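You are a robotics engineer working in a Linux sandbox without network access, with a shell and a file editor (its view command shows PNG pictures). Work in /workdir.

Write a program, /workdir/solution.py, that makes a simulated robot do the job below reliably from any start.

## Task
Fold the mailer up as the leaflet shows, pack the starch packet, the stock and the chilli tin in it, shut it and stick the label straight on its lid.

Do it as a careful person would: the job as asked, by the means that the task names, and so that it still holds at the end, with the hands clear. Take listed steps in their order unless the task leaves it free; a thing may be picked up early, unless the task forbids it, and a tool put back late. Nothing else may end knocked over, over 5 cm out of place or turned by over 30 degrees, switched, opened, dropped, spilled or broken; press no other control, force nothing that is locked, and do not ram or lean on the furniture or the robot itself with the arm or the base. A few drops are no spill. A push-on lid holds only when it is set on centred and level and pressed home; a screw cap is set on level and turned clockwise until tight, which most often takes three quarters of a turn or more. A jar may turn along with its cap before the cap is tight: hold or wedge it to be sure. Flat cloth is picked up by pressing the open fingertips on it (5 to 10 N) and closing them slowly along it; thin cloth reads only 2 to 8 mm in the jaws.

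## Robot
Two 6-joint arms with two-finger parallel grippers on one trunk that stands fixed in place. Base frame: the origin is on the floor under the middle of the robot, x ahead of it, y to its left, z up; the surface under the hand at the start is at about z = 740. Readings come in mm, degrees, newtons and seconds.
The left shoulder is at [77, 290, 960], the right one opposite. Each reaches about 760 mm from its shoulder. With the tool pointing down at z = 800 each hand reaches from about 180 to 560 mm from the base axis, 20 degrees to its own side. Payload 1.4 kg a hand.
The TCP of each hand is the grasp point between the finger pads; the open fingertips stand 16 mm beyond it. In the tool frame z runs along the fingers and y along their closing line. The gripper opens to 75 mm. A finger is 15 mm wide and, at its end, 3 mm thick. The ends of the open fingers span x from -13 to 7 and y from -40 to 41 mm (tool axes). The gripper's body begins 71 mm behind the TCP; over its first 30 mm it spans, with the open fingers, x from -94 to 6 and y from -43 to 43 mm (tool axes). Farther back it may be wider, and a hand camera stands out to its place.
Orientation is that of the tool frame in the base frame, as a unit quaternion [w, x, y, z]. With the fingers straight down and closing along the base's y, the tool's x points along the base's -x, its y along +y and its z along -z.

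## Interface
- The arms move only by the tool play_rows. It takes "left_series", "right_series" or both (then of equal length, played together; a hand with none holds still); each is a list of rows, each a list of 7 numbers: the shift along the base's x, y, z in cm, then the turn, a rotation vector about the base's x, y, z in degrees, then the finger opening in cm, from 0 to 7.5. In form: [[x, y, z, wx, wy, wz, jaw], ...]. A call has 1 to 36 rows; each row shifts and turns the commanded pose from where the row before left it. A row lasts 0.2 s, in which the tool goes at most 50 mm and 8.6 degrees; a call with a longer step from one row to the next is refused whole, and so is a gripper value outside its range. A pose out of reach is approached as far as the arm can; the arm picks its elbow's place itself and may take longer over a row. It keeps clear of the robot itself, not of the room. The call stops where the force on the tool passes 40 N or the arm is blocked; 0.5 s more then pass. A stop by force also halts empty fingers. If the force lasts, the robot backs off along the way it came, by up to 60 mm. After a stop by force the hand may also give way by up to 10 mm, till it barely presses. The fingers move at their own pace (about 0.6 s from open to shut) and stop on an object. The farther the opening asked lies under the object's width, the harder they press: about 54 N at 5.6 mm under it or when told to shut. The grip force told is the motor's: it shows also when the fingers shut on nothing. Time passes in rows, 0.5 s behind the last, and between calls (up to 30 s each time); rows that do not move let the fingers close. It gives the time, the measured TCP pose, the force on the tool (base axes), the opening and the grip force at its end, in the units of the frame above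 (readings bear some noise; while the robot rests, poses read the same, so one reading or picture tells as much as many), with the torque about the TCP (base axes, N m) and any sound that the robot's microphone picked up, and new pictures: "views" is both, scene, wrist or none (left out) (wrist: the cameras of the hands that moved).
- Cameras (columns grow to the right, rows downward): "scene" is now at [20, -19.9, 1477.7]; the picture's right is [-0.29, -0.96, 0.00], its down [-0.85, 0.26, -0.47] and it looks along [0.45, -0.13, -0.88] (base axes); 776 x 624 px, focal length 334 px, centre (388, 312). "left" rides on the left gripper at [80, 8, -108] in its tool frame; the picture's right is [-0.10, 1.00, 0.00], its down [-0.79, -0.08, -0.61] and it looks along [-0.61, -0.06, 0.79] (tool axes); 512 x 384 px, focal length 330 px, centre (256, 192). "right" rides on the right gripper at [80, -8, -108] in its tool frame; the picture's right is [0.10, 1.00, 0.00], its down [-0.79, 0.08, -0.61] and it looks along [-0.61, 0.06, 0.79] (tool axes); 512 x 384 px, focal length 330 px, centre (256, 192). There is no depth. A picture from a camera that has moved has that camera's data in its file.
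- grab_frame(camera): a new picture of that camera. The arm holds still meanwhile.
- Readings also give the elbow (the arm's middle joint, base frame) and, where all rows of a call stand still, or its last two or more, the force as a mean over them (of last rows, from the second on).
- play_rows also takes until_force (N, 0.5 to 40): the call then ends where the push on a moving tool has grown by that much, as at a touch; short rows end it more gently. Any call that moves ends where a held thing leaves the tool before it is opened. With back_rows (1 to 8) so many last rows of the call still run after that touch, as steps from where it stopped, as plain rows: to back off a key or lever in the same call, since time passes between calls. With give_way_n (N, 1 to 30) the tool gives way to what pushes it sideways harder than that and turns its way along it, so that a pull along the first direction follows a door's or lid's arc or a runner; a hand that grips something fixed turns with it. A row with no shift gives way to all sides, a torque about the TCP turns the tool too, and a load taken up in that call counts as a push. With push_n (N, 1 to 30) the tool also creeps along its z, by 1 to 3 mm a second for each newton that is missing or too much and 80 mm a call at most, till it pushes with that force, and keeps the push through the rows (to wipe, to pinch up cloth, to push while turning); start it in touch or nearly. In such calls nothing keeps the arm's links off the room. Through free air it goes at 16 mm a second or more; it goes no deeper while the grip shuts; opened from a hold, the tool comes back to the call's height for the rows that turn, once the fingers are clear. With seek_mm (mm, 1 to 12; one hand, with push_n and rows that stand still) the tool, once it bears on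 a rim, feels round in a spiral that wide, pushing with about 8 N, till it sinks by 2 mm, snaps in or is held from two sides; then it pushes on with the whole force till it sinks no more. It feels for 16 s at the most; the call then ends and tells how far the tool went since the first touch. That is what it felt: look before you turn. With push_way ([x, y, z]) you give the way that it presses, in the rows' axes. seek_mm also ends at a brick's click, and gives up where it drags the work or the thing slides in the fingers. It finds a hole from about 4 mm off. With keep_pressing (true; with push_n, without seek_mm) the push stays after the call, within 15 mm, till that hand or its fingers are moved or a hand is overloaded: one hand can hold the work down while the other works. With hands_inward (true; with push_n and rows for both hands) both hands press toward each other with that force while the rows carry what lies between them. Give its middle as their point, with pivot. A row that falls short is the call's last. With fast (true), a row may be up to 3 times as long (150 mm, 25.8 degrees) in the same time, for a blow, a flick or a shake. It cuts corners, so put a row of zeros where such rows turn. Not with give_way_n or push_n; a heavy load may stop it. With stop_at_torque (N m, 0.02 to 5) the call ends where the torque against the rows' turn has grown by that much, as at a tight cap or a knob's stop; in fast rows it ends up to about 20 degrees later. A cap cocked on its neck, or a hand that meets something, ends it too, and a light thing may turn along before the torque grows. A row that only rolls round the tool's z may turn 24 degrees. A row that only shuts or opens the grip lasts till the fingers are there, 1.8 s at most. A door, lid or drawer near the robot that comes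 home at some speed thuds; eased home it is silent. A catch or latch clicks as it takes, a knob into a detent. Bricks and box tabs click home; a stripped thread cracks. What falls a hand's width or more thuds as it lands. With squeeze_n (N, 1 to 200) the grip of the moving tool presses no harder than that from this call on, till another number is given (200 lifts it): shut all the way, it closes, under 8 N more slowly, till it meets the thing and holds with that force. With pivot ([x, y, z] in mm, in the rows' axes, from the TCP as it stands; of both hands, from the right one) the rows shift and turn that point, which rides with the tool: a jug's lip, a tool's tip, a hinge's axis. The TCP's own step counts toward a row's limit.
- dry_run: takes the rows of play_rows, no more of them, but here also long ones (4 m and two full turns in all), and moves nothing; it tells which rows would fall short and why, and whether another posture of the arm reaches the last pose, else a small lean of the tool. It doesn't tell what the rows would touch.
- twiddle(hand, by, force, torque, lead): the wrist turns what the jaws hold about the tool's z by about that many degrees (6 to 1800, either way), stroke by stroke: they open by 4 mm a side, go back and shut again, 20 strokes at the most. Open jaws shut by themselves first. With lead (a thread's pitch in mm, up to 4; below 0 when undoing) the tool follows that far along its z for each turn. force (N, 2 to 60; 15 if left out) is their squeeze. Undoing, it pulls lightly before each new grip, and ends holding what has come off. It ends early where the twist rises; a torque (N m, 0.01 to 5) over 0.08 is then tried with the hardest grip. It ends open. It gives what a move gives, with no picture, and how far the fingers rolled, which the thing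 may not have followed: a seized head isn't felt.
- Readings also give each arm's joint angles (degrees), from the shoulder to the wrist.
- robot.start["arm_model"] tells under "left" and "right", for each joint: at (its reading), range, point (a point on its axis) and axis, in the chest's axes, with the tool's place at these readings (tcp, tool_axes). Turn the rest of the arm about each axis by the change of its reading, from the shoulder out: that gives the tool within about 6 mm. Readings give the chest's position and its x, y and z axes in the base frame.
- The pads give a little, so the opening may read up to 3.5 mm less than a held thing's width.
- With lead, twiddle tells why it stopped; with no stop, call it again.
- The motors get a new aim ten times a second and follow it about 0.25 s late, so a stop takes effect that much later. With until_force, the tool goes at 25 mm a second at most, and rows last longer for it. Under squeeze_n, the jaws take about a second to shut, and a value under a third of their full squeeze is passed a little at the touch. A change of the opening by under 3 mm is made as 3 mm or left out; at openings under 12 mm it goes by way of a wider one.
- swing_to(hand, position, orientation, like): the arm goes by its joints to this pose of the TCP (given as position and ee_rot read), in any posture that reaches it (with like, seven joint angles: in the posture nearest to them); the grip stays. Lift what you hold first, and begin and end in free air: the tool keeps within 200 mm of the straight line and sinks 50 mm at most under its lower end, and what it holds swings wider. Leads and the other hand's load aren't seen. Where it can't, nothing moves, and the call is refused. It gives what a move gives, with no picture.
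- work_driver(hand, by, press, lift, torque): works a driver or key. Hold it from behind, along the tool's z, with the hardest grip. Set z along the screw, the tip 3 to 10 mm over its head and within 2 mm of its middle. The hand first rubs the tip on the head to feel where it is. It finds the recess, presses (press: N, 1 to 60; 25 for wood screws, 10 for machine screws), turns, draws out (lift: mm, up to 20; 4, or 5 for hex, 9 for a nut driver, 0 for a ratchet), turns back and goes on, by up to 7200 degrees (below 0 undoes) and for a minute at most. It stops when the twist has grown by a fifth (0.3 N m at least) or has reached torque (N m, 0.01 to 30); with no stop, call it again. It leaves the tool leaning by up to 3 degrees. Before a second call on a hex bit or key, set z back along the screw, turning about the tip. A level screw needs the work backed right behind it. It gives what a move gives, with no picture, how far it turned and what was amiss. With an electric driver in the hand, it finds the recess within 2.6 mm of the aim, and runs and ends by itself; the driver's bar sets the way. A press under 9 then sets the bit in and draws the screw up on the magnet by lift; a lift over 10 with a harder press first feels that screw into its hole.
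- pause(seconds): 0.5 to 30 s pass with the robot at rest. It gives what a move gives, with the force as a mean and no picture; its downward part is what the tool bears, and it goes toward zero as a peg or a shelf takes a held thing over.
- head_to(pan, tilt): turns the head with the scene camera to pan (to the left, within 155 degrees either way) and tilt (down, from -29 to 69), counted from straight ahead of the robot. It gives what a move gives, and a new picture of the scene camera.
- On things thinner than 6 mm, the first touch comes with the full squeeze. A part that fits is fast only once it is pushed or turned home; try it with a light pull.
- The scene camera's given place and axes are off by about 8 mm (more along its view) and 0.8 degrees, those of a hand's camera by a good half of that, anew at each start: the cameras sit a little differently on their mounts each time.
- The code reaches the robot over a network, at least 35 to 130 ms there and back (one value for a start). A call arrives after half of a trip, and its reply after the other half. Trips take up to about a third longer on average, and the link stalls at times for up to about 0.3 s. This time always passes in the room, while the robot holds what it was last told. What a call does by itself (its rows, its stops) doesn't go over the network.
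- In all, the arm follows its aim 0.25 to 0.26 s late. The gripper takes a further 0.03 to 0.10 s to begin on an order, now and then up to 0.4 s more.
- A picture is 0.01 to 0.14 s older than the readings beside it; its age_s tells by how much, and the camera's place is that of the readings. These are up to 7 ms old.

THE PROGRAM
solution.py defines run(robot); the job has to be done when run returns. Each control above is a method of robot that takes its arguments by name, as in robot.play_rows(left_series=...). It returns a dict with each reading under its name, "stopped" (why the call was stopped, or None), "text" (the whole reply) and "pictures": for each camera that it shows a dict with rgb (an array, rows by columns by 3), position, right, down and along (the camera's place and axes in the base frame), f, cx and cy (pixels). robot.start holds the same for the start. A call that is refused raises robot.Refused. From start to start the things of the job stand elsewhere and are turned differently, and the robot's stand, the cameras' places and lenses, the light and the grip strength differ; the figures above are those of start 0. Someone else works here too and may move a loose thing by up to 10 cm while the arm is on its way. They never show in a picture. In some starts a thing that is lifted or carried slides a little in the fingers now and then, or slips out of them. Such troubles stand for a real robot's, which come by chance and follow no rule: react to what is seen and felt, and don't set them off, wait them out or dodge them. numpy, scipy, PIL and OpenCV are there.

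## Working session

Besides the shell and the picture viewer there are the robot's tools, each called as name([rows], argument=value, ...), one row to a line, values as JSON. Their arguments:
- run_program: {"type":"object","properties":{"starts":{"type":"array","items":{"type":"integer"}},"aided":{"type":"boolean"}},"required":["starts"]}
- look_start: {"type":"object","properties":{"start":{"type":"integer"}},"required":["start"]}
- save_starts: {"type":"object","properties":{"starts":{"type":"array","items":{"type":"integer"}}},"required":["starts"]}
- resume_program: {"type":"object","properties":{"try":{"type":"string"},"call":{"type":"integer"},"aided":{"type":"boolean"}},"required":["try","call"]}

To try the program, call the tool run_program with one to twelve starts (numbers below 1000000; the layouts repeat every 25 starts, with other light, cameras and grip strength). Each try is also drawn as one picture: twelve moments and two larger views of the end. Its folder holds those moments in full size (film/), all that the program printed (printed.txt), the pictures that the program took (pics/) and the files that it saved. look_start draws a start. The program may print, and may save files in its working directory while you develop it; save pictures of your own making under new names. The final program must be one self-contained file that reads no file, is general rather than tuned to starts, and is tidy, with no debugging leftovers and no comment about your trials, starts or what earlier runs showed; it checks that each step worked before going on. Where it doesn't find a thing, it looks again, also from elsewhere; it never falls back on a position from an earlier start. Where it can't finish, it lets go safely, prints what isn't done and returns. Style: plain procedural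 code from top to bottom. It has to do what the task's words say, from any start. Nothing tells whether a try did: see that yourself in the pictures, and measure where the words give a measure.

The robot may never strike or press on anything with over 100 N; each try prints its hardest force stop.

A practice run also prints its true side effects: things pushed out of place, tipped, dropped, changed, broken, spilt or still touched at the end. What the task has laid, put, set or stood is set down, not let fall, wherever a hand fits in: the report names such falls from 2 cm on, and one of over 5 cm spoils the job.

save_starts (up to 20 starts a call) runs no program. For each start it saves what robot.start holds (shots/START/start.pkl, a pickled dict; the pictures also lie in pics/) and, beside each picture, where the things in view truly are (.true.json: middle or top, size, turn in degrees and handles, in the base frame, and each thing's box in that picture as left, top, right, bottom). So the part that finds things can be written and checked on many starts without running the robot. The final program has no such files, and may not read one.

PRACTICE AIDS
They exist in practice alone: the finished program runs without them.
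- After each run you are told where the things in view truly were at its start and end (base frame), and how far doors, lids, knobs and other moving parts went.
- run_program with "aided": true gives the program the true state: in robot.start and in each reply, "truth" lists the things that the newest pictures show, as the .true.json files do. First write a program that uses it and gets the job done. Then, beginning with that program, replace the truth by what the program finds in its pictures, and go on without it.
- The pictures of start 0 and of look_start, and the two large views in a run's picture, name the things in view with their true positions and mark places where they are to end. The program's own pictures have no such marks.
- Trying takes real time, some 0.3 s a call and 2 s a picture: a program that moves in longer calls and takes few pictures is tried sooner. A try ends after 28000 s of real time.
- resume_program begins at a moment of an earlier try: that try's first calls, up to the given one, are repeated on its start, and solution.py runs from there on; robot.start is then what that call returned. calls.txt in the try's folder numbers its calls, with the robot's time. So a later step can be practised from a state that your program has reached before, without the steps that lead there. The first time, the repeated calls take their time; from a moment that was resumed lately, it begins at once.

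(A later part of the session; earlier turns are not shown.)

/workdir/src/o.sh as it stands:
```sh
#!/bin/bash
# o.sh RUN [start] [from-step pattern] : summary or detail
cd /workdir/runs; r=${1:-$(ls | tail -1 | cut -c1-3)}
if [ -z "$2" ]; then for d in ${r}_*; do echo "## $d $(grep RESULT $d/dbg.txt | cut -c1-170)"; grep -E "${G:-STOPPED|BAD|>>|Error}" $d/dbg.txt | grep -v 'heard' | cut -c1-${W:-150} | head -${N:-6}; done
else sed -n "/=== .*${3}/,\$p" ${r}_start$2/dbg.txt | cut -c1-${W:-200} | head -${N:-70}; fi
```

run_program(starts=[0,12,2], aided=true)

```text
start 0: the program ran to its end; ended at 202 s after 66 calls; force stops 0; side effects: kit box front is still touched; picture: runs/058_start0/film.png
truly, at the start (base frame, mm): mailer middle [338.0, -129.0, 741.0], turned -72.0 degrees; starch packet middle [336.0, 230.0, 754.0], turned -79.0 degrees; mailer inside top [342.0, -128.0, 743.0], turned -72.0 degrees; stock middle [425.0, 241.0, 754.0], turned -79.0 degrees; chilli tin middle [246.0, 218.0, 754.0], turned -82.0 degrees; label middle [290.0, -497.0, 815.0], turned -88.0 degrees; mailer front wall middle [245.0, -159.0, 741.0], turned to 0.0 degrees (shut 90.0, open 0.0); mailer left inner wall middle [268.0, 89.0, 741.0], turned to 0.0 degrees (shut 90.0, open 0.0); mailer left wall top middle [280.0, 51.0, 741.0], turned to 0.0 degrees (shut 90.0, open 0.0); white goods tray middle [333.0, 229.0, 747.0], turned -82.0 degrees; mailer right front ear middle [288.0, -290.0, 741.0], turned to -0.0 degrees (shut 90.0, open 0.0); mailer left outer wall middle [292.0, 13.0, 741.0], turned to 0.0 degrees (shut 90.0, open 0.0); mailer left back ear middle [388.0, 31.0, 741.0], turned to 0.0 degrees (shut 90.0, open 0.0); mailer right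 outer wall middle [384.0, -272.0, 741.0], turned to 0.0 degrees (shut 90.0, open 0.0); mailer left front ear middle [204.0, -28.0, 741.0], turned to -0.0 degrees (shut 90.0, open 0.0); mailer right wall top middle [396.0, -310.0, 741.0], turned to 0.0 degrees (shut 90.0, open 0.0)
truly, at the end (base frame, mm): mailer middle [367.0, -128.0, 756.0], turned -93.0 degrees; starch packet middle [336.0, 231.0, 754.0], turned -80.0 degrees; mailer inside top [372.0, -128.0, 756.0], turned -93.0 degrees; stock middle [424.0, 242.0, 754.0], turned -80.0 degrees; label middle [290.0, -497.0, 815.0], turned -88.0 degrees; mailer left front ear middle [282.0, 15.0, 779.0], turned to 0.2 degrees (shut 90.0, open 0.0); mailer front wall middle [273.0, -122.0, 779.0], turned to 0.7 degrees (shut 90.0, open 0.0); mailer right back ear middle [443.0, -242.0, 781.0], turned to 90.1 degrees (shut 90.0, open 0.0); mailer left outer wall middle [376.0, 22.0, 756.0], turned to 0.0 degrees (shut 90.0, open 0.0); mailer right outer wall middle [359.0, -277.0, 756.0], turned to 0.1 degrees (shut 90.0, open 0.0); mailer back wall middle [461.0, -133.0, 756.0], turned to 35.9 degrees (shut 90.0, open 0.0); mailer right front ear middle [266.0, -260.0, 779.0], turned to 0.1 degrees (shut 90.0, open 0.0); mailer right wall top middle [356.0, -317.0, 756.0], turned to 0.0 degrees (shut 90.0, open 0.0); mailer left back ear middle [455.0, -22.0, 781.0], turned to 89.0 degrees (shut 90.0, open 0.0); mailer right lid wing middle [542.0, -267.0, 793.0], turned to 0.0 degrees (shut 90.0, open 0.0); mailer lid middle [550.0, -138.0, 793.0], turned to -0.1 degrees (shut 90.0, open 0.0)
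truly, parts that move: mailer front wall turns from 90 (shut) to 0 (open) degrees: 0 at the start, 0 to 0.8 on the way, 0.7 at the end; mailer left inner wall turns from 90 (shut) to 0 (open) degrees: 0 at the start, 0 to 0 on the way, 0 at the end; mailer left wall top turns from 90 (shut) to 0 (open) degrees: 0 at the start, 0 to 0 on the way, -0 at the end; mailer right front ear turns from 90 (shut) to 0 (open) degrees: -0 at the start, -0 to 0.1 on the way, 0.1 at the end; mailer left outer wall turns from 90 (shut) to 0 (open) degrees: 0 at the start, 0 to 0.3 on the way, 0 at the end; mailer left back ear turns from 90 (shut) to 0 (open) degrees: 0 at the start, 0 to 172 on the way, 89 at the end; mailer right outer wall turns from 90 (shut) to 0 (open) degrees: 0 at the start, 0 to 0.1 on the way, 0.1 at the end; mailer left front ear turns from 90 (shut) to 0 (open) degrees: -0 at the start, -0 to 0.2 on the way, 0.2 at the end
FAILED raise the front wall: Trouble('a pose is out of reach')

start 12: the program ran to its end; ended at 225 s after 84 calls; force stops 0; side effects: kit box is still touched; picture: runs/058_start12/film.png
truly, at the start (base frame, mm): mailer middle [379.0, 75.0, 741.0], turned -123.0 degrees; starch packet middle [370.0, 480.0, 754.0], turned -69.0 degrees; mailer inside top [382.0, 73.0, 743.0], turned -123.0 degrees; stock middle [455.0, 507.0, 754.0], turned -69.0 degrees; chilli tin middle [284.0, 452.0, 754.0], turned -72.0 degrees; label middle [334.0, -302.0, 815.0], turned -87.0 degrees; label feeder middle [369.0, -301.0, 777.0], turned -87.0 degrees; mailer right lid wing middle [472.0, -139.0, 741.0], turned to 0.0 degrees (shut 90.0, open 0.0); mailer right back ear middle [386.0, -93.0, 741.0], turned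 to 0.0 degrees (shut 90.0, open 0.0); mailer right inner wall middle [255.0, -117.0, 741.0], turned to 0.0 degrees (shut 90.0, open 0.0); mailer left front ear middle [372.0, 243.0, 741.0], turned to -0.0 degrees (shut 90.0, open 0.0); mailer right wall top middle [276.0, -84.0, 741.0], turned to 0.0 degrees (shut 90.0, open 0.0); mailer right outer wall middle [298.0, -51.0, 741.0], turned to 0.0 degrees (shut 90.0, open 0.0); mailer front wall middle [297.0, 128.0, 741.0], turned to 0.0 degrees (shut 90.0, open 0.0); mailer left outer wall middle [460.0, 201.0, 741.0], turned to 0.0 degrees (shut 90.0, open 0.0); mailer lid middle [542.0, -30.0, 741.0], turned to -0.0 degrees (shut 90.0, open 0.0)
truly, at the end (base frame, mm): mailer middle [399.0, 71.0, 741.0], turned -91.0 degrees; starch packet middle [370.0, 480.0, 754.0], turned -69.0 degrees; mailer inside top [403.0, 70.0, 743.0], turned -91.0 degrees; stock middle [455.0, 507.0, 754.0], turned -69.0 degrees; chilli tin middle [284.0, 452.0, 754.0], turned -72.0 degrees; mailer right back ear middle [474.0, -43.0, 784.0], turned to 84.9 degrees (shut 90.0, open 0.0); mailer right outer wall middle [397.0, -79.0, 742.0], turned to 0.5 degrees (shut 90.0, open 0.0); mailer back wall middle [491.0, 70.0, 761.0], turned to 32.1 degrees (shut 90.0, open 0.0); mailer right wall top middle [397.0, -119.0, 742.0], turned to -0.0 degrees (shut 90.0, open 0.0); mailer front wall middle [301.0, 72.0, 742.0], turned to 0.0 degrees (shut 90.0, open 0.0); mailer right front ear middle [300.0, -66.0, 742.0], turned to 0.0 degrees (shut 90.0, open 0.0); mailer right inner wall middle [396.0, -159.0, 742.0], turned to -0.0 degrees (shut 90.0, open 0.0); mailer lid middle [573.0, 69.0, 812.0], turned to -0.4 degrees (shut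 90.0, open 0.0); mailer right lid wing middle [572.0, -61.0, 812.0], turned to 0.0 degrees (shut 90.0, open 0.0); mailer left back ear middle [476.0, 180.0, 784.0], turned to 89.1 degrees (shut 90.0, open 0.0); mailer left front ear middle [303.0, 209.0, 742.0], turned to 0.8 degrees (shut 90.0, open 0.0)
truly, parts that move: mailer right lid wing turns from 90 (shut) to 0 (open) degrees: 0 at the start, 0 to 0.1 on the way, 0 at the end; mailer right back ear turns from 90 (shut) to 0 (open) degrees: 0 at the start, 0 to 172 on the way, 84.9 at the end; mailer right inner wall turns from 90 (shut) to 0 (open) degrees: 0 at the start, 0 to 0 on the way, -0 at the end; mailer left front ear turns from 90 (shut) to 0 (open) degrees: -0 at the start, -0 to 1.1 on the way, 0.8 at the end; mailer right wall top turns from 90 (shut) to 0 (open) degrees: 0 at the start, 0 to 0 on the way, -0 at the end; mailer right outer wall turns from 90 (shut) to 0 (open) degrees: 0 at the start, 0 to 0.5 on the way, 0.5 at the end; mailer front wall turns from 90 (shut) to 0 (open) degrees: 0 at the start, 0 to 0.2 on the way, 0 at the end; mailer left outer wall turns from 90 (shut) to 0 (open) degrees: 0 at the start, 0 to 0.6 on the way, 0 at the end
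FAILED raise the front wall: Trouble('the front wall does not stay up')

start 2: the program ran to its end; ended at 113 s after 34 calls; force stops 0; side effects: kit box left back ear is still touched; picture: runs/058_start2/film.png
truly, at the start (base frame, mm): mailer middle [405.0, -50.0, 741.0], turned -97.0 degrees; starch packet middle [488.0, 336.0, 754.0], turned -97.0 degrees; mailer inside top [409.0, -51.0, 743.0], turned -97.0 degrees; stock middle [575.0, 320.0, 754.0], turned -97.0 degrees; chilli tin middle [398.0, 352.0, 754.0], turned -100.0 degrees; label middle [483.0, -454.0, 815.0], turned -75.0 degrees; mailer front wall middle [308.0, -38.0, 741.0], turned to 0.0 degrees (shut 90.0, open 0.0); mailer right front ear middle [292.0, -174.0, 741.0], turned to -0.0 degrees (shut 90.0, open 0.0); mailer left inner wall middle [434.0, 177.0, 741.0], turned to 0.0 degrees (shut 90.0, open 0.0); mailer left front ear middle [327.0, 99.0, 741.0], turned to -0.0 degrees (shut 90.0, open 0.0); mailer left wall top middle [429.0, 138.0, 741.0], turned to 0.0 degrees (shut 90.0, open 0.0); mailer left outer wall middle [424.0, 99.0, 741.0], turned to 0.0 degrees (shut 90.0, open 0.0); mailer right outer wall middle [386.0, -199.0, 741.0], turned to 0.0 degrees (shut 90.0, open 0.0); white goods tray middle [485.0, 337.0, 747.0], turned -100.0 degrees; mailer right wall top middle [381.0, -239.0, 741.0], turned to 0.0 degrees (shut 90.0, open 0.0); mailer back wall middle [502.0, -63.0, 741.0], turned to -0.0 degrees (shut 90.0, open 0.0)
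truly, at the end (base frame, mm): mailer middle [419.0, -12.0, 742.0], turned -93.0 degrees; mailer inside top [423.0, -12.0, 743.0], turned -93.0 degrees; stock middle [575.0, 321.0, 754.0], turned -97.0 degrees; label middle [483.0, -454.0, 815.0], turned -75.0 degrees; mailer back wall middle [517.0, -18.0, 741.0], turned to 0.0 degrees (shut 90.0, open 0.0); mailer left back ear middle [521.0, 65.0, 745.0], turned to 172.0 degrees (shut 90.0, open 0.0); mailer left outer wall middle [428.0, 138.0, 742.0], turned to 0.2 degrees (shut 90.0, open 0.0); mailer lid middle [613.0, -23.0, 742.0], turned to 0.0 degrees (shut 90.0, open 0.0); mailer front wall middle [322.0, -6.0, 742.0], turned to 0.0 degrees (shut 90.0, open 0.0); mailer left lid wing middle [621.0, 106.0, 742.0], turned to 0.1 degrees (shut 90.0, open 0.0); mailer left wall top middle [430.0, 178.0, 742.0], turned to 0.1 degrees (shut 90.0, open 0.0); mailer right back ear middle [508.0, -155.0, 742.0], turned to 0.0 degrees (shut 90.0, open 0.0); mailer left front ear middle [331.0, 131.0, 742.0], turned to 0.2 degrees (shut 90.0, open 0.0); mailer right outer wall middle [411.0, -162.0, 742.0], turned to 0.0 degrees (shut 90.0, open 0.0); mailer right inner wall middle [406.0, -241.0, 742.0], turned to 0.0 degrees (shut 90.0, open 0.0); mailer left inner wall middle [433.0, 217.0, 742.0], turned to 0.1 degrees (shut 90.0, open 0.0)
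truly, parts that move: mailer front wall turns from 90 (shut) to 0 (open) degrees: 0 at the start, 0 to 0 on the way, 0 at the end; mailer right front ear turns from 90 (shut) to 0 (open) degrees: -0 at the start, -0 to -0 on the way, 0 at the end; mailer left inner wall turns from 90 (shut) to 0 (open) degrees: 0 at the start, 0 to 0.1 on the way, 0.1 at the end; mailer left front ear turns from 90 (shut) to 0 (open) degrees: -0 at the start, -0 to 0.2 on the way, 0.2 at the end; mailer left wall top turns from 90 (shut) to 0 (open) degrees: 0 at the start, 0 to 0.1 on the way, 0.1 at the end; mailer left outer wall turns from 90 (shut) to 0 (open) degrees: 0 at the start, 0 to 0.2 on the way, 0.2 at the end; mailer right outer wall turns from 90 (shut) to 0 (open) degrees: 0 at the start, 0 to 0 on the way, 0 at the end; mailer right wall top turns from 90 (shut) to 0 (open) degrees: 0 at the start, 0 to 0 on the way, -0 at the end
FAILED fold the right back ear: Trouble('stopped in row 15 (left hand): the arm was blocked (hand on something outside); the commanded pose is now the measured one')
```

```bash
cd /workdir; src/o.sh
```

```text
## 058_start0 RESULT FAILED raise the front wall: Trouble('a pose is out of reach')
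   VISION BAD q=0.75 at [ 340. -127.    5.] err[-1.  -1.2 -0.4] LBE+13 1.5s
   >> right hand out of reach, approached as far as the arm can row 5 (row 5: the arm would meet the other arm; short by 5.0 mm and 1.0 degrees)
## 058_start12 RESULT FAILED raise the front wall: Trouble('the front wall does not stay up')
   VISION BAD q=0.70 at [355.  83.  -4.] err[ 0.7  0.3 -0.2] LBE+12 1.7s
   VISION BAD q=0.65 at [384.  75.   1.] err[ 1.2 -0.5  0.3] FW+68 0.6s
## 058_start2 RESULT FAILED fold the right back ear: Trouble('stopped in row 15 (left hand): the arm was blocked (hand on something outside); the commanded pose is now the measured one
   STOPPED stopped in row 15 (left hand): the arm was blocked (hand on something outside); the commanded pose is now the measured one
```

```bash
cd /workdir; N=22 src/o.sh 058 2 "lay the"; N=80 src/o.sh 058 12 "fold the right"
```

```text
=== lay the blank straight: call 8 t=34.7
#9 align_blank/drag_blank:730 L[-9 81 30]e[-4 1 1]F[-1 1 3]w50 R[1 -79 32]e[-3 1 3]F[2 1 2]w50 M[0 0 0]
#10 align_blank/drag_blank:731 L[-8 84 8]e[-3 3 0]F[-2 1 6]w50 R[1 -82 9]e[-3 -2 0]F[0 1 8]w50 M[0 0 0]
#11 align_blank/drag_blank:734 L[-10 89 9]e[2 2 0]F[2 -4 6]w50 R[1 -77 9]e[-3 -3 1]F[-4 -4 7]w50 M[1 9 1]
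#12 align_blank/drag_blank:734 L[-10 93 8]e[4 5 0]F[1 -3 5]w50 R[1 -73 10]e[-1 -1 1]F[-4 -3 6]w50 M[3 22 4]
#13 align_blank/drag_blank:738 L[-10 93 8]e[4 4 0]F[3 -2 6]w50 R[2 -71 10]e[0 1 2]F[-3 -3 5]w50 M[3 22 4]
#14 align_blank/drag_blank:738 L[-11 92 8]e[3 4 0]F[2 -2 6]w50 R[3 -70 11]e[1 2 2]F[-2 -2 5]w50 M[3 22 4]
#15 align_blank/drag_blank:741 L[-7 93 116]e[4 1 -2]F[-1 0 -2]w50 R[5 -70 117]e[2 -1 -3]F[0 0 -2]w50 M[5 -9 -3]
   see q=0.73 at [407. -22.  -3.] err[1.9 1.1 0.1]  1.0s
=== fold the left back ear: call 15 t=48.0
#16 fold_back_ear/hold_down:662 R[73 -69 28]e[1 0 3]F[0 0 2]w75 M[-2 -1 0]
#17 fold_back_ear/hold_down:663 R[68 -69 2]e[-4 0 -1]F[-2 -2 24]w75 M[-2 -1 0]
#18 fold_back_ear:765 L[95 157 32]e[1 2 2]F[-4 2 0]w50 M[-2 -1 0]
#19 fold_back_ear:766 L[86 112 51]e[-8 -17 -4]F[5 0 -1]w50 M[-2 -1 0] LBE=5
#20 fold_back_ear:766 L[90 109 59]e[-4 -11 4]F[-6 0 1]w50 M[-2 -1 0]
#21 fold_back_ear:769 L[89 56 25]e[-5 -1 -3]F[2 1 2]w50 M[-2 -1 0]
#22 fold_back_ear:770 L[91 148 76]e[-2 -4 -1]F[5 -1 0]w50 M[-2 -1 0]
#23 fold_back_ear/look:585 L[-50 215 180]e[-1 -2 0]F[2 1 -1]w50 R[-47 -214 178]e[1 0 -2]F[3 0 1]w50 M[-2 -1 0]
   see q=0.72 at [404. -24.  -3.] err[-0.5 -0.4  0.1]  1.3s
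#24 fold_back_ear/hold_down:662 R[70 -70 25]e[1 0 0]F[0 0 1]w75 M[0 0 0]
#25 fold_back_ear/hold_down:663 R[64 -71 1]e[-6 -1 -2]F[1 -1 24]w75 M[0 0 0]
#26 fold_back_ear:765 L[91 150 31]e[0 -4 1]F[-4 1 1]w50 M[0 0 0]
=== fold the right back ear: call 44 t=119.7
#45 fold_back_ear/hold_down:662 L[72 69 26]e[1 1 1]F[1 0 1]w75 M[-1 1 0] LBE=85
#46 fold_back_ear/hold_down:663 L[63 70 -5]e[-8 1 -8]F[1 -1 22]w75 M[-1 1 0] LBE=75
#47 fold_back_ear:765 R[91 -155 30]e[-1 0 0]F[1 0 1]w50 M[-1 1 0]
#48 fold_back_ear:766 R[88 -134 52]e[-4 -5 -4]F[1 -3 0]w50 M[-1 1 0] RBE=37
#49 fold_back_ear:766 R[88 -125 67]e[-4 -6 12]F[-1 -5 7]w50 M[-1 1 0] RBE=55
#50 fold_back_ear:769 R[91 -58 29]e[-2 -1 1]F[-3 -3 4]w50 M[-1 1 0] RBE=172
#51 fold_back_ear:770 R[93 -153 77]e[1 -1 0]F[0 0 -1]w50 M[-1 1 0] RBE=91
#52 fold_back_ear/look:585 L[-49 214 180]e[-1 -1 0]F[-3 -2 -2]w50 R[-50 -217 180]e[0 -1 0]F[1 0 0]w50 M[-1 1 0]
   VISION BAD q=0.70 at [355.  83.  -4.] err[ 0.7  0.3 -0.2] LBE+12 1.7s
=== raise the back wall: call 52 t=148.5
#53 raise_back_wall/pinch:671 L[102 111 71]e[1 1 0]F[-1 0 0]w35 M[0 0 0]
#54 raise_back_wall/pinch:672 L[102 110 26]e[1 0 0]F[1 -1 2]w2.0 M[0 0 0] LBE=90
#55 raise_back_wall/tilt_back_wall:783 L[67 111 48]e[-6 1 0]F[-1 0 6]w2.0 R[-46 -217 180]e[0 -2 0]F[2 1 0]w50 M[-4 0 0] BW=45
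#56 raise_back_wall/pinch:671 R[74 -109 94]e[1 1 1]F[-4 -1 2]w36 M[-4 0 0]
#57 raise_back_wall/pinch:672 R[72 -108 47]e[-1 0 -1]F[-3 -3 1]w2.0 M[-4 -1 0]
#58 raise_back_wall/carry:699 L[67 110 48]e[-3 4 0]F[-2 2 3]w2.0 R[75 -111 47]e[3 3 -1]F[3 2 1]w2.0 M[19 -14 9]
#59 raise_back_wall/let_go:679 L[10 105 102]e[-1 -2 1]F[3 -1 -1]w36 M[-2 3 -1]
#60 raise_back_wall/tilt_back_wall:783 R[34 -112 41]e[-1 1 2]F[1 1 5]w2.0 M[-1 3 -1] BW=92 RBE=88
#61 raise_back_wall/tilt_back_wall:783 R[75 -110 48]e[3 3 0]F[-7 -5 2]w2.0 M[-2 3 -1] BW=46
#62 raise_back_wall/let_go:679 R[96 -102 92]e[23 11 -36]F[2 1 -3]w36 M[-2 3 -1] BW=36
#63 raise_back_wall/look:585 L[-52 212 181]e[-2 1 1]F[-3 0 -1]w50 R[-46 -219 179]e[-1 0 -1]F[3 1 0]w50 M[-2 3 -1]
   see q=0.74 at [374.  68.   5.] err[ 1.6 -0.7 -0.5]  1.1s
=== raise the front wall: call 63 t=178.8
#64 raise_front_wall/pinch:671 R[52 -112 80]e[-1 -1 -3]F[-1 0 -1]w36 M[-2 1 1]
#65 raise_front_wall/pinch:672 R[81 -111 49]e[2 2 4]F[-2 -2 1]w2.0 M[-2 3 1]
#66 raise_front_wall/tilt_back_wall:783 L[-57 209 181]e[-2 1 1]F[-1 0 0]w50 R[93 -112 38]e[4 3 3]F[-4 -2 2]w2.0 M[3 4 1]t20
#67 raise_front_wall:814 L[-114 77 31]e[0 -1 -1]F[1 1 2]w59 M[1 3 1]t14 BW=29
#68 raise_front_wall:815 L[-89 82 32]e[-5 6 -2]F[-2 -1 1]w59 R[96 -111 38]e[4 2 3]F[-4 -1 2]w2.0 M[2 4 0]t15
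#69 raise_front_wall/tilt_back_wall:783 R[90 -109 44]e[3 4 4]F[6 3 1]w2.0 M[2 4 0]t15 BW=37
#70 raise_front_wall/let_go:679 R[56 -112 115]e[0 1 1]F[3 1 -1]w36 M[4 4 0]t18
#71 raise_front_wall:819 R[19 -60 46]e[1 1 3]F[3 3 1]w60 M[4 4 0]t19 BW=35
#72 raise_front_wall:820 L[-99 72 32]e[-5 6 -3]F[-1 0 0]w59 R[17 -61 0]e[-2 2 -3]F[1 1 23]w60 M[8 8 -4] BW=32 RBE=85
#73 raise_front_wall/fold:716 L[-73 62 76]e[16 -4 13]F[1 -2 0]w59 M[8 8 -4]
#74 raise_front_wall/fold:716 L[-65 76 79]e[-1 8 -2]F[0 1 1]w59 M[8 8 -4]
#75 raise_front_wall/fold:716 L[-44 71 76]e[-2 1 -6]F[-2 -1 2]w59 M[8 8 -4]
#76 raise_front_wall/fold:716 L[-25 73 63]e[-3 2 -10]F[-1 0 2]w59 M[8 8 -4]
#77 raise_front_wall/fold:716 L[-13 72 54]e[-2 0 -9]F[-1 2 2]w59 M[8 8 -4]
#78 raise_front_wall:822 R[18 -61 2]e[-1 3 -1]F[1 0 12]w60 M[8 8 -4]
#79 raise_front_wall/fold:716 L[-13 83 31]e[-10 10 -21]F[-3 1 1]w59 M[8 8 -4]
#80 raise_front_wall/fold:716 L[4 68 30]e[0 -6 -11]F[-1 0 1]w59 M[8 8 -4]
#81 raise_front_wall/fold:716 L[1 76 18]e[-6 2 -11]F[-3 1 7]w59 M[8 8 -4]
#82 raise_front_wall:824 L[-105 66 114]e[1 2 0]F[1 -2 -2]w59 R[17 -63 -1]e[-2 1 -4]F[2 2 24]w60 M[8 8 -4]
#83 raise_front_wall/look:585 L[-73 204 180]e[1 2 0]F[-2 0 -1]w50 M[8 8 -4]
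   VISION BAD q=0.65 at [384.  75.   1.] err[ 1.2 -0.5  0.3] FW+68 0.6s

#84 <module>:74 L[-73 204 180]e[2 2 0]F[-1 0 -1]w50 R[17 -63 -1]e[-3 1 -4]F[1 2 23]w60 M[0 0 0]
RESULT FAILED raise the front wall: Trouble('the front wall does not stay up')
```

```bash
cd /workdir; N=20 src/o.sh 058 0 "raise the front"; grep -E "LBE=|RBE=" runs/058_start0/dbg.txt runs/058_start12/dbg.txt | grep ":766" | cut -c1-150;  python3 src/m.py 058_start0,058_start12 -6 lrs 6 .55
```

```text
=== raise the front wall: call 57 t=182.0
#58 raise_front_wall/pinch:671 R[48 -109 79]e[-2 1 -4]F[-3 -1 0]w36 M[1 0 0]
#59 raise_front_wall/pinch:672 R[79 -112 46]e[3 0 1]F[-1 0 1]w2.2 M[1 2 0]
#60 raise_front_wall/tilt_back_wall:783 L[-50 213 179]e[1 1 -1]F[-2 0 -1]w50 R[92 -111 36]e[3 0 0]F[-2 -1 1]w2.2 M[5 2 -1]t20
#61 raise_front_wall:814 L[-115 76 33]e[2 0 1]F[0 0 1]w59 M[3 2 -1]t13 BW=29
#62 raise_front_wall:815 L[-93 76 31]e[-9 1 -2]F[-2 3 0]w59 M[4 3 -1]t13
#63 raise_front_wall/tilt_back_wall:783 R[88 -111 41]e[3 1 0]F[4 1 0]w2.2 M[5 3 -1]t13 BW=36
#64 raise_front_wall/let_go:679 R[58 -112 115]e[4 -1 0]F[1 1 -1]w36 M[6 2 -1]t13
#65 raise_front_wall:819 R[23 -64 113]e[5 -5 70]F[-2 -2 1]w60 M[6 2 -1]t13
   >> right hand out of reach, approached as far as the arm can row 5 (row 5: the arm would meet the other arm; short by 5.0 mm and 1.0 degrees)

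#66 <module>:74 L[-92 77 31]e[-6 1 -1]F[-2 2 0]w59 R[23 -64 113]e[0 0 0]F[-2 -1 0]w60 M[6 2 -1]t13
RESULT FAILED raise the front wall: Trouble('a pose is out of reach')
runs/058_start0/dbg.txt:#26 fold_back_ear:766 L[90 117 57]e[-2 -11 1]F[4 0 0]w50 M[-2 -1 -1] LBE=4
runs/058_start0/dbg.txt:#34 fold_back_ear:766 L[88 122 52]e[-1 -5 -5]F[5 -2 -2]w50 M[1 1 -1] LBE=50
runs/058_start0/dbg.txt:#35 fold_back_ear:766 L[89 115 57]e[-1 -3 2]F[-2 1 2]w50 M[1 1 -1] LBE=61
runs/058_start0/dbg.txt:#42 fold_back_ear:766 R[90 -129 56]e[-2 -1 1]F[-3 -2 2]w50 M[1 2 -1] RBE=45
runs/058_start0/dbg.txt:#43 fold_back_ear:766 R[91 -124 67]e[-1 -5 12]F[-3 -3 6]w50 M[1 2 -1] RBE=57
runs/058_start12/dbg.txt:#40 fold_back_ear:766 L[90 122 62]e[-5 -4 5]F[-5 1 4]w50 M[-3 0 0] LBE=57
runs/058_start12/dbg.txt:#41 fold_back_ear:766 L[91 113 71]e[-4 -5 16]F[-7 1 5]w50 M[-3 0 0] LBE=72
runs/058_start12/dbg.txt:#48 fold_back_ear:766 R[88 -134 52]e[-4 -5 -4]F[1 -3 0]w50 M[-1 1 0] RBE=37
runs/058_start12/dbg.txt:#49 fold_back_ear:766 R[88 -125 67]e[-4 -6 12]F[-1 -5 7]w50 M[-1 1 0] RBE=55
```

View /workdir/runs/058_start0/film.png

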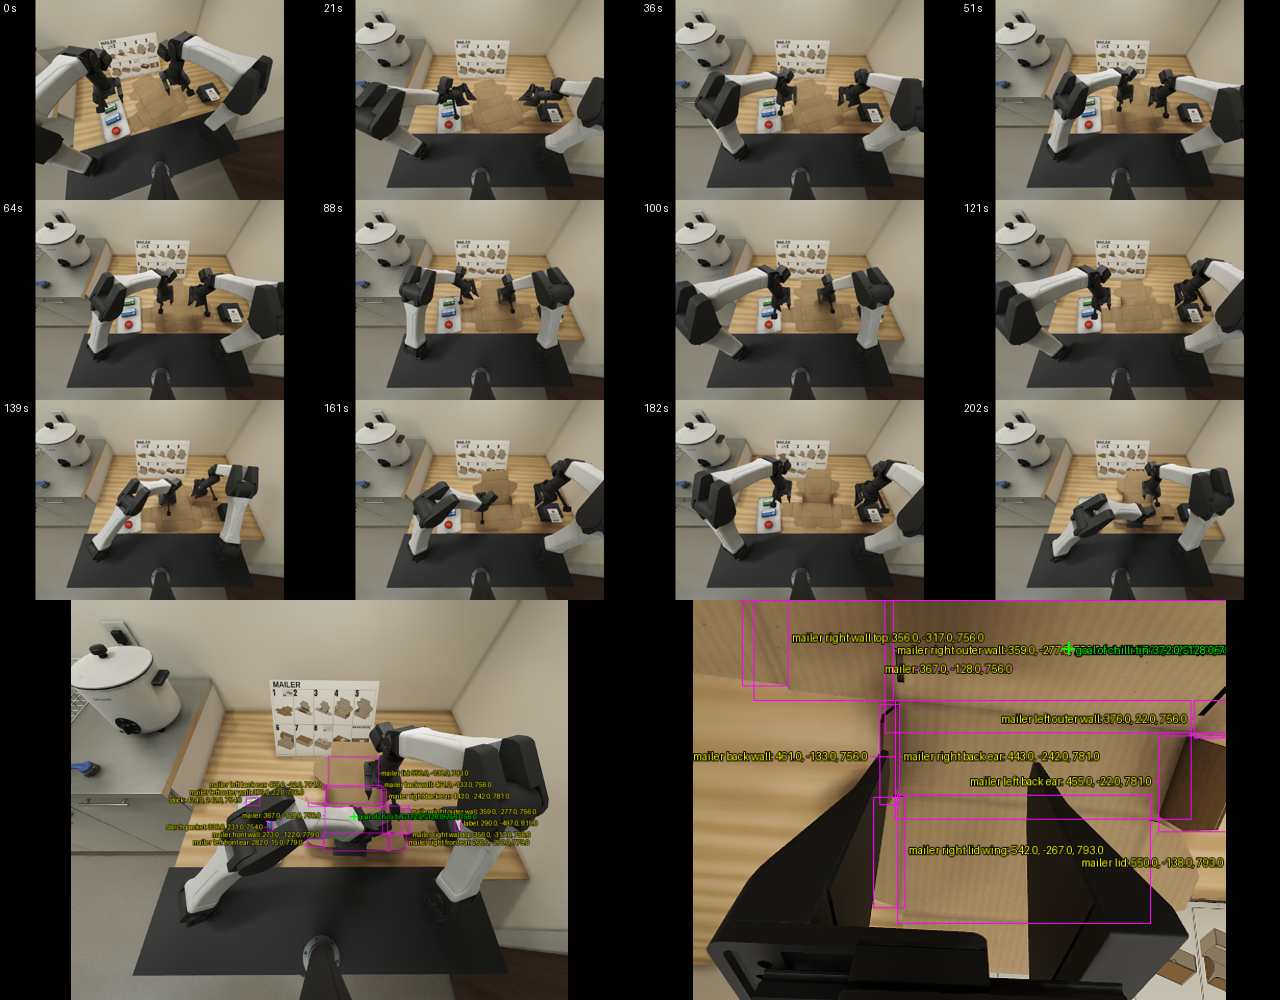

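```bash
cd /workdir; ls; wc -l src/*.py
```

```text
dev
pics
runs
shots
solution.py
src
start0
    4 src/build.py
   84 src/dev.py
   21 src/m.py
   30 src/off.py
  211 src/p1.py
   63 src/p2.py
  266 src/p3.py
  111 src/p4.py
  211 src/p5.py
   21 src/p9.py
 1022 total
```

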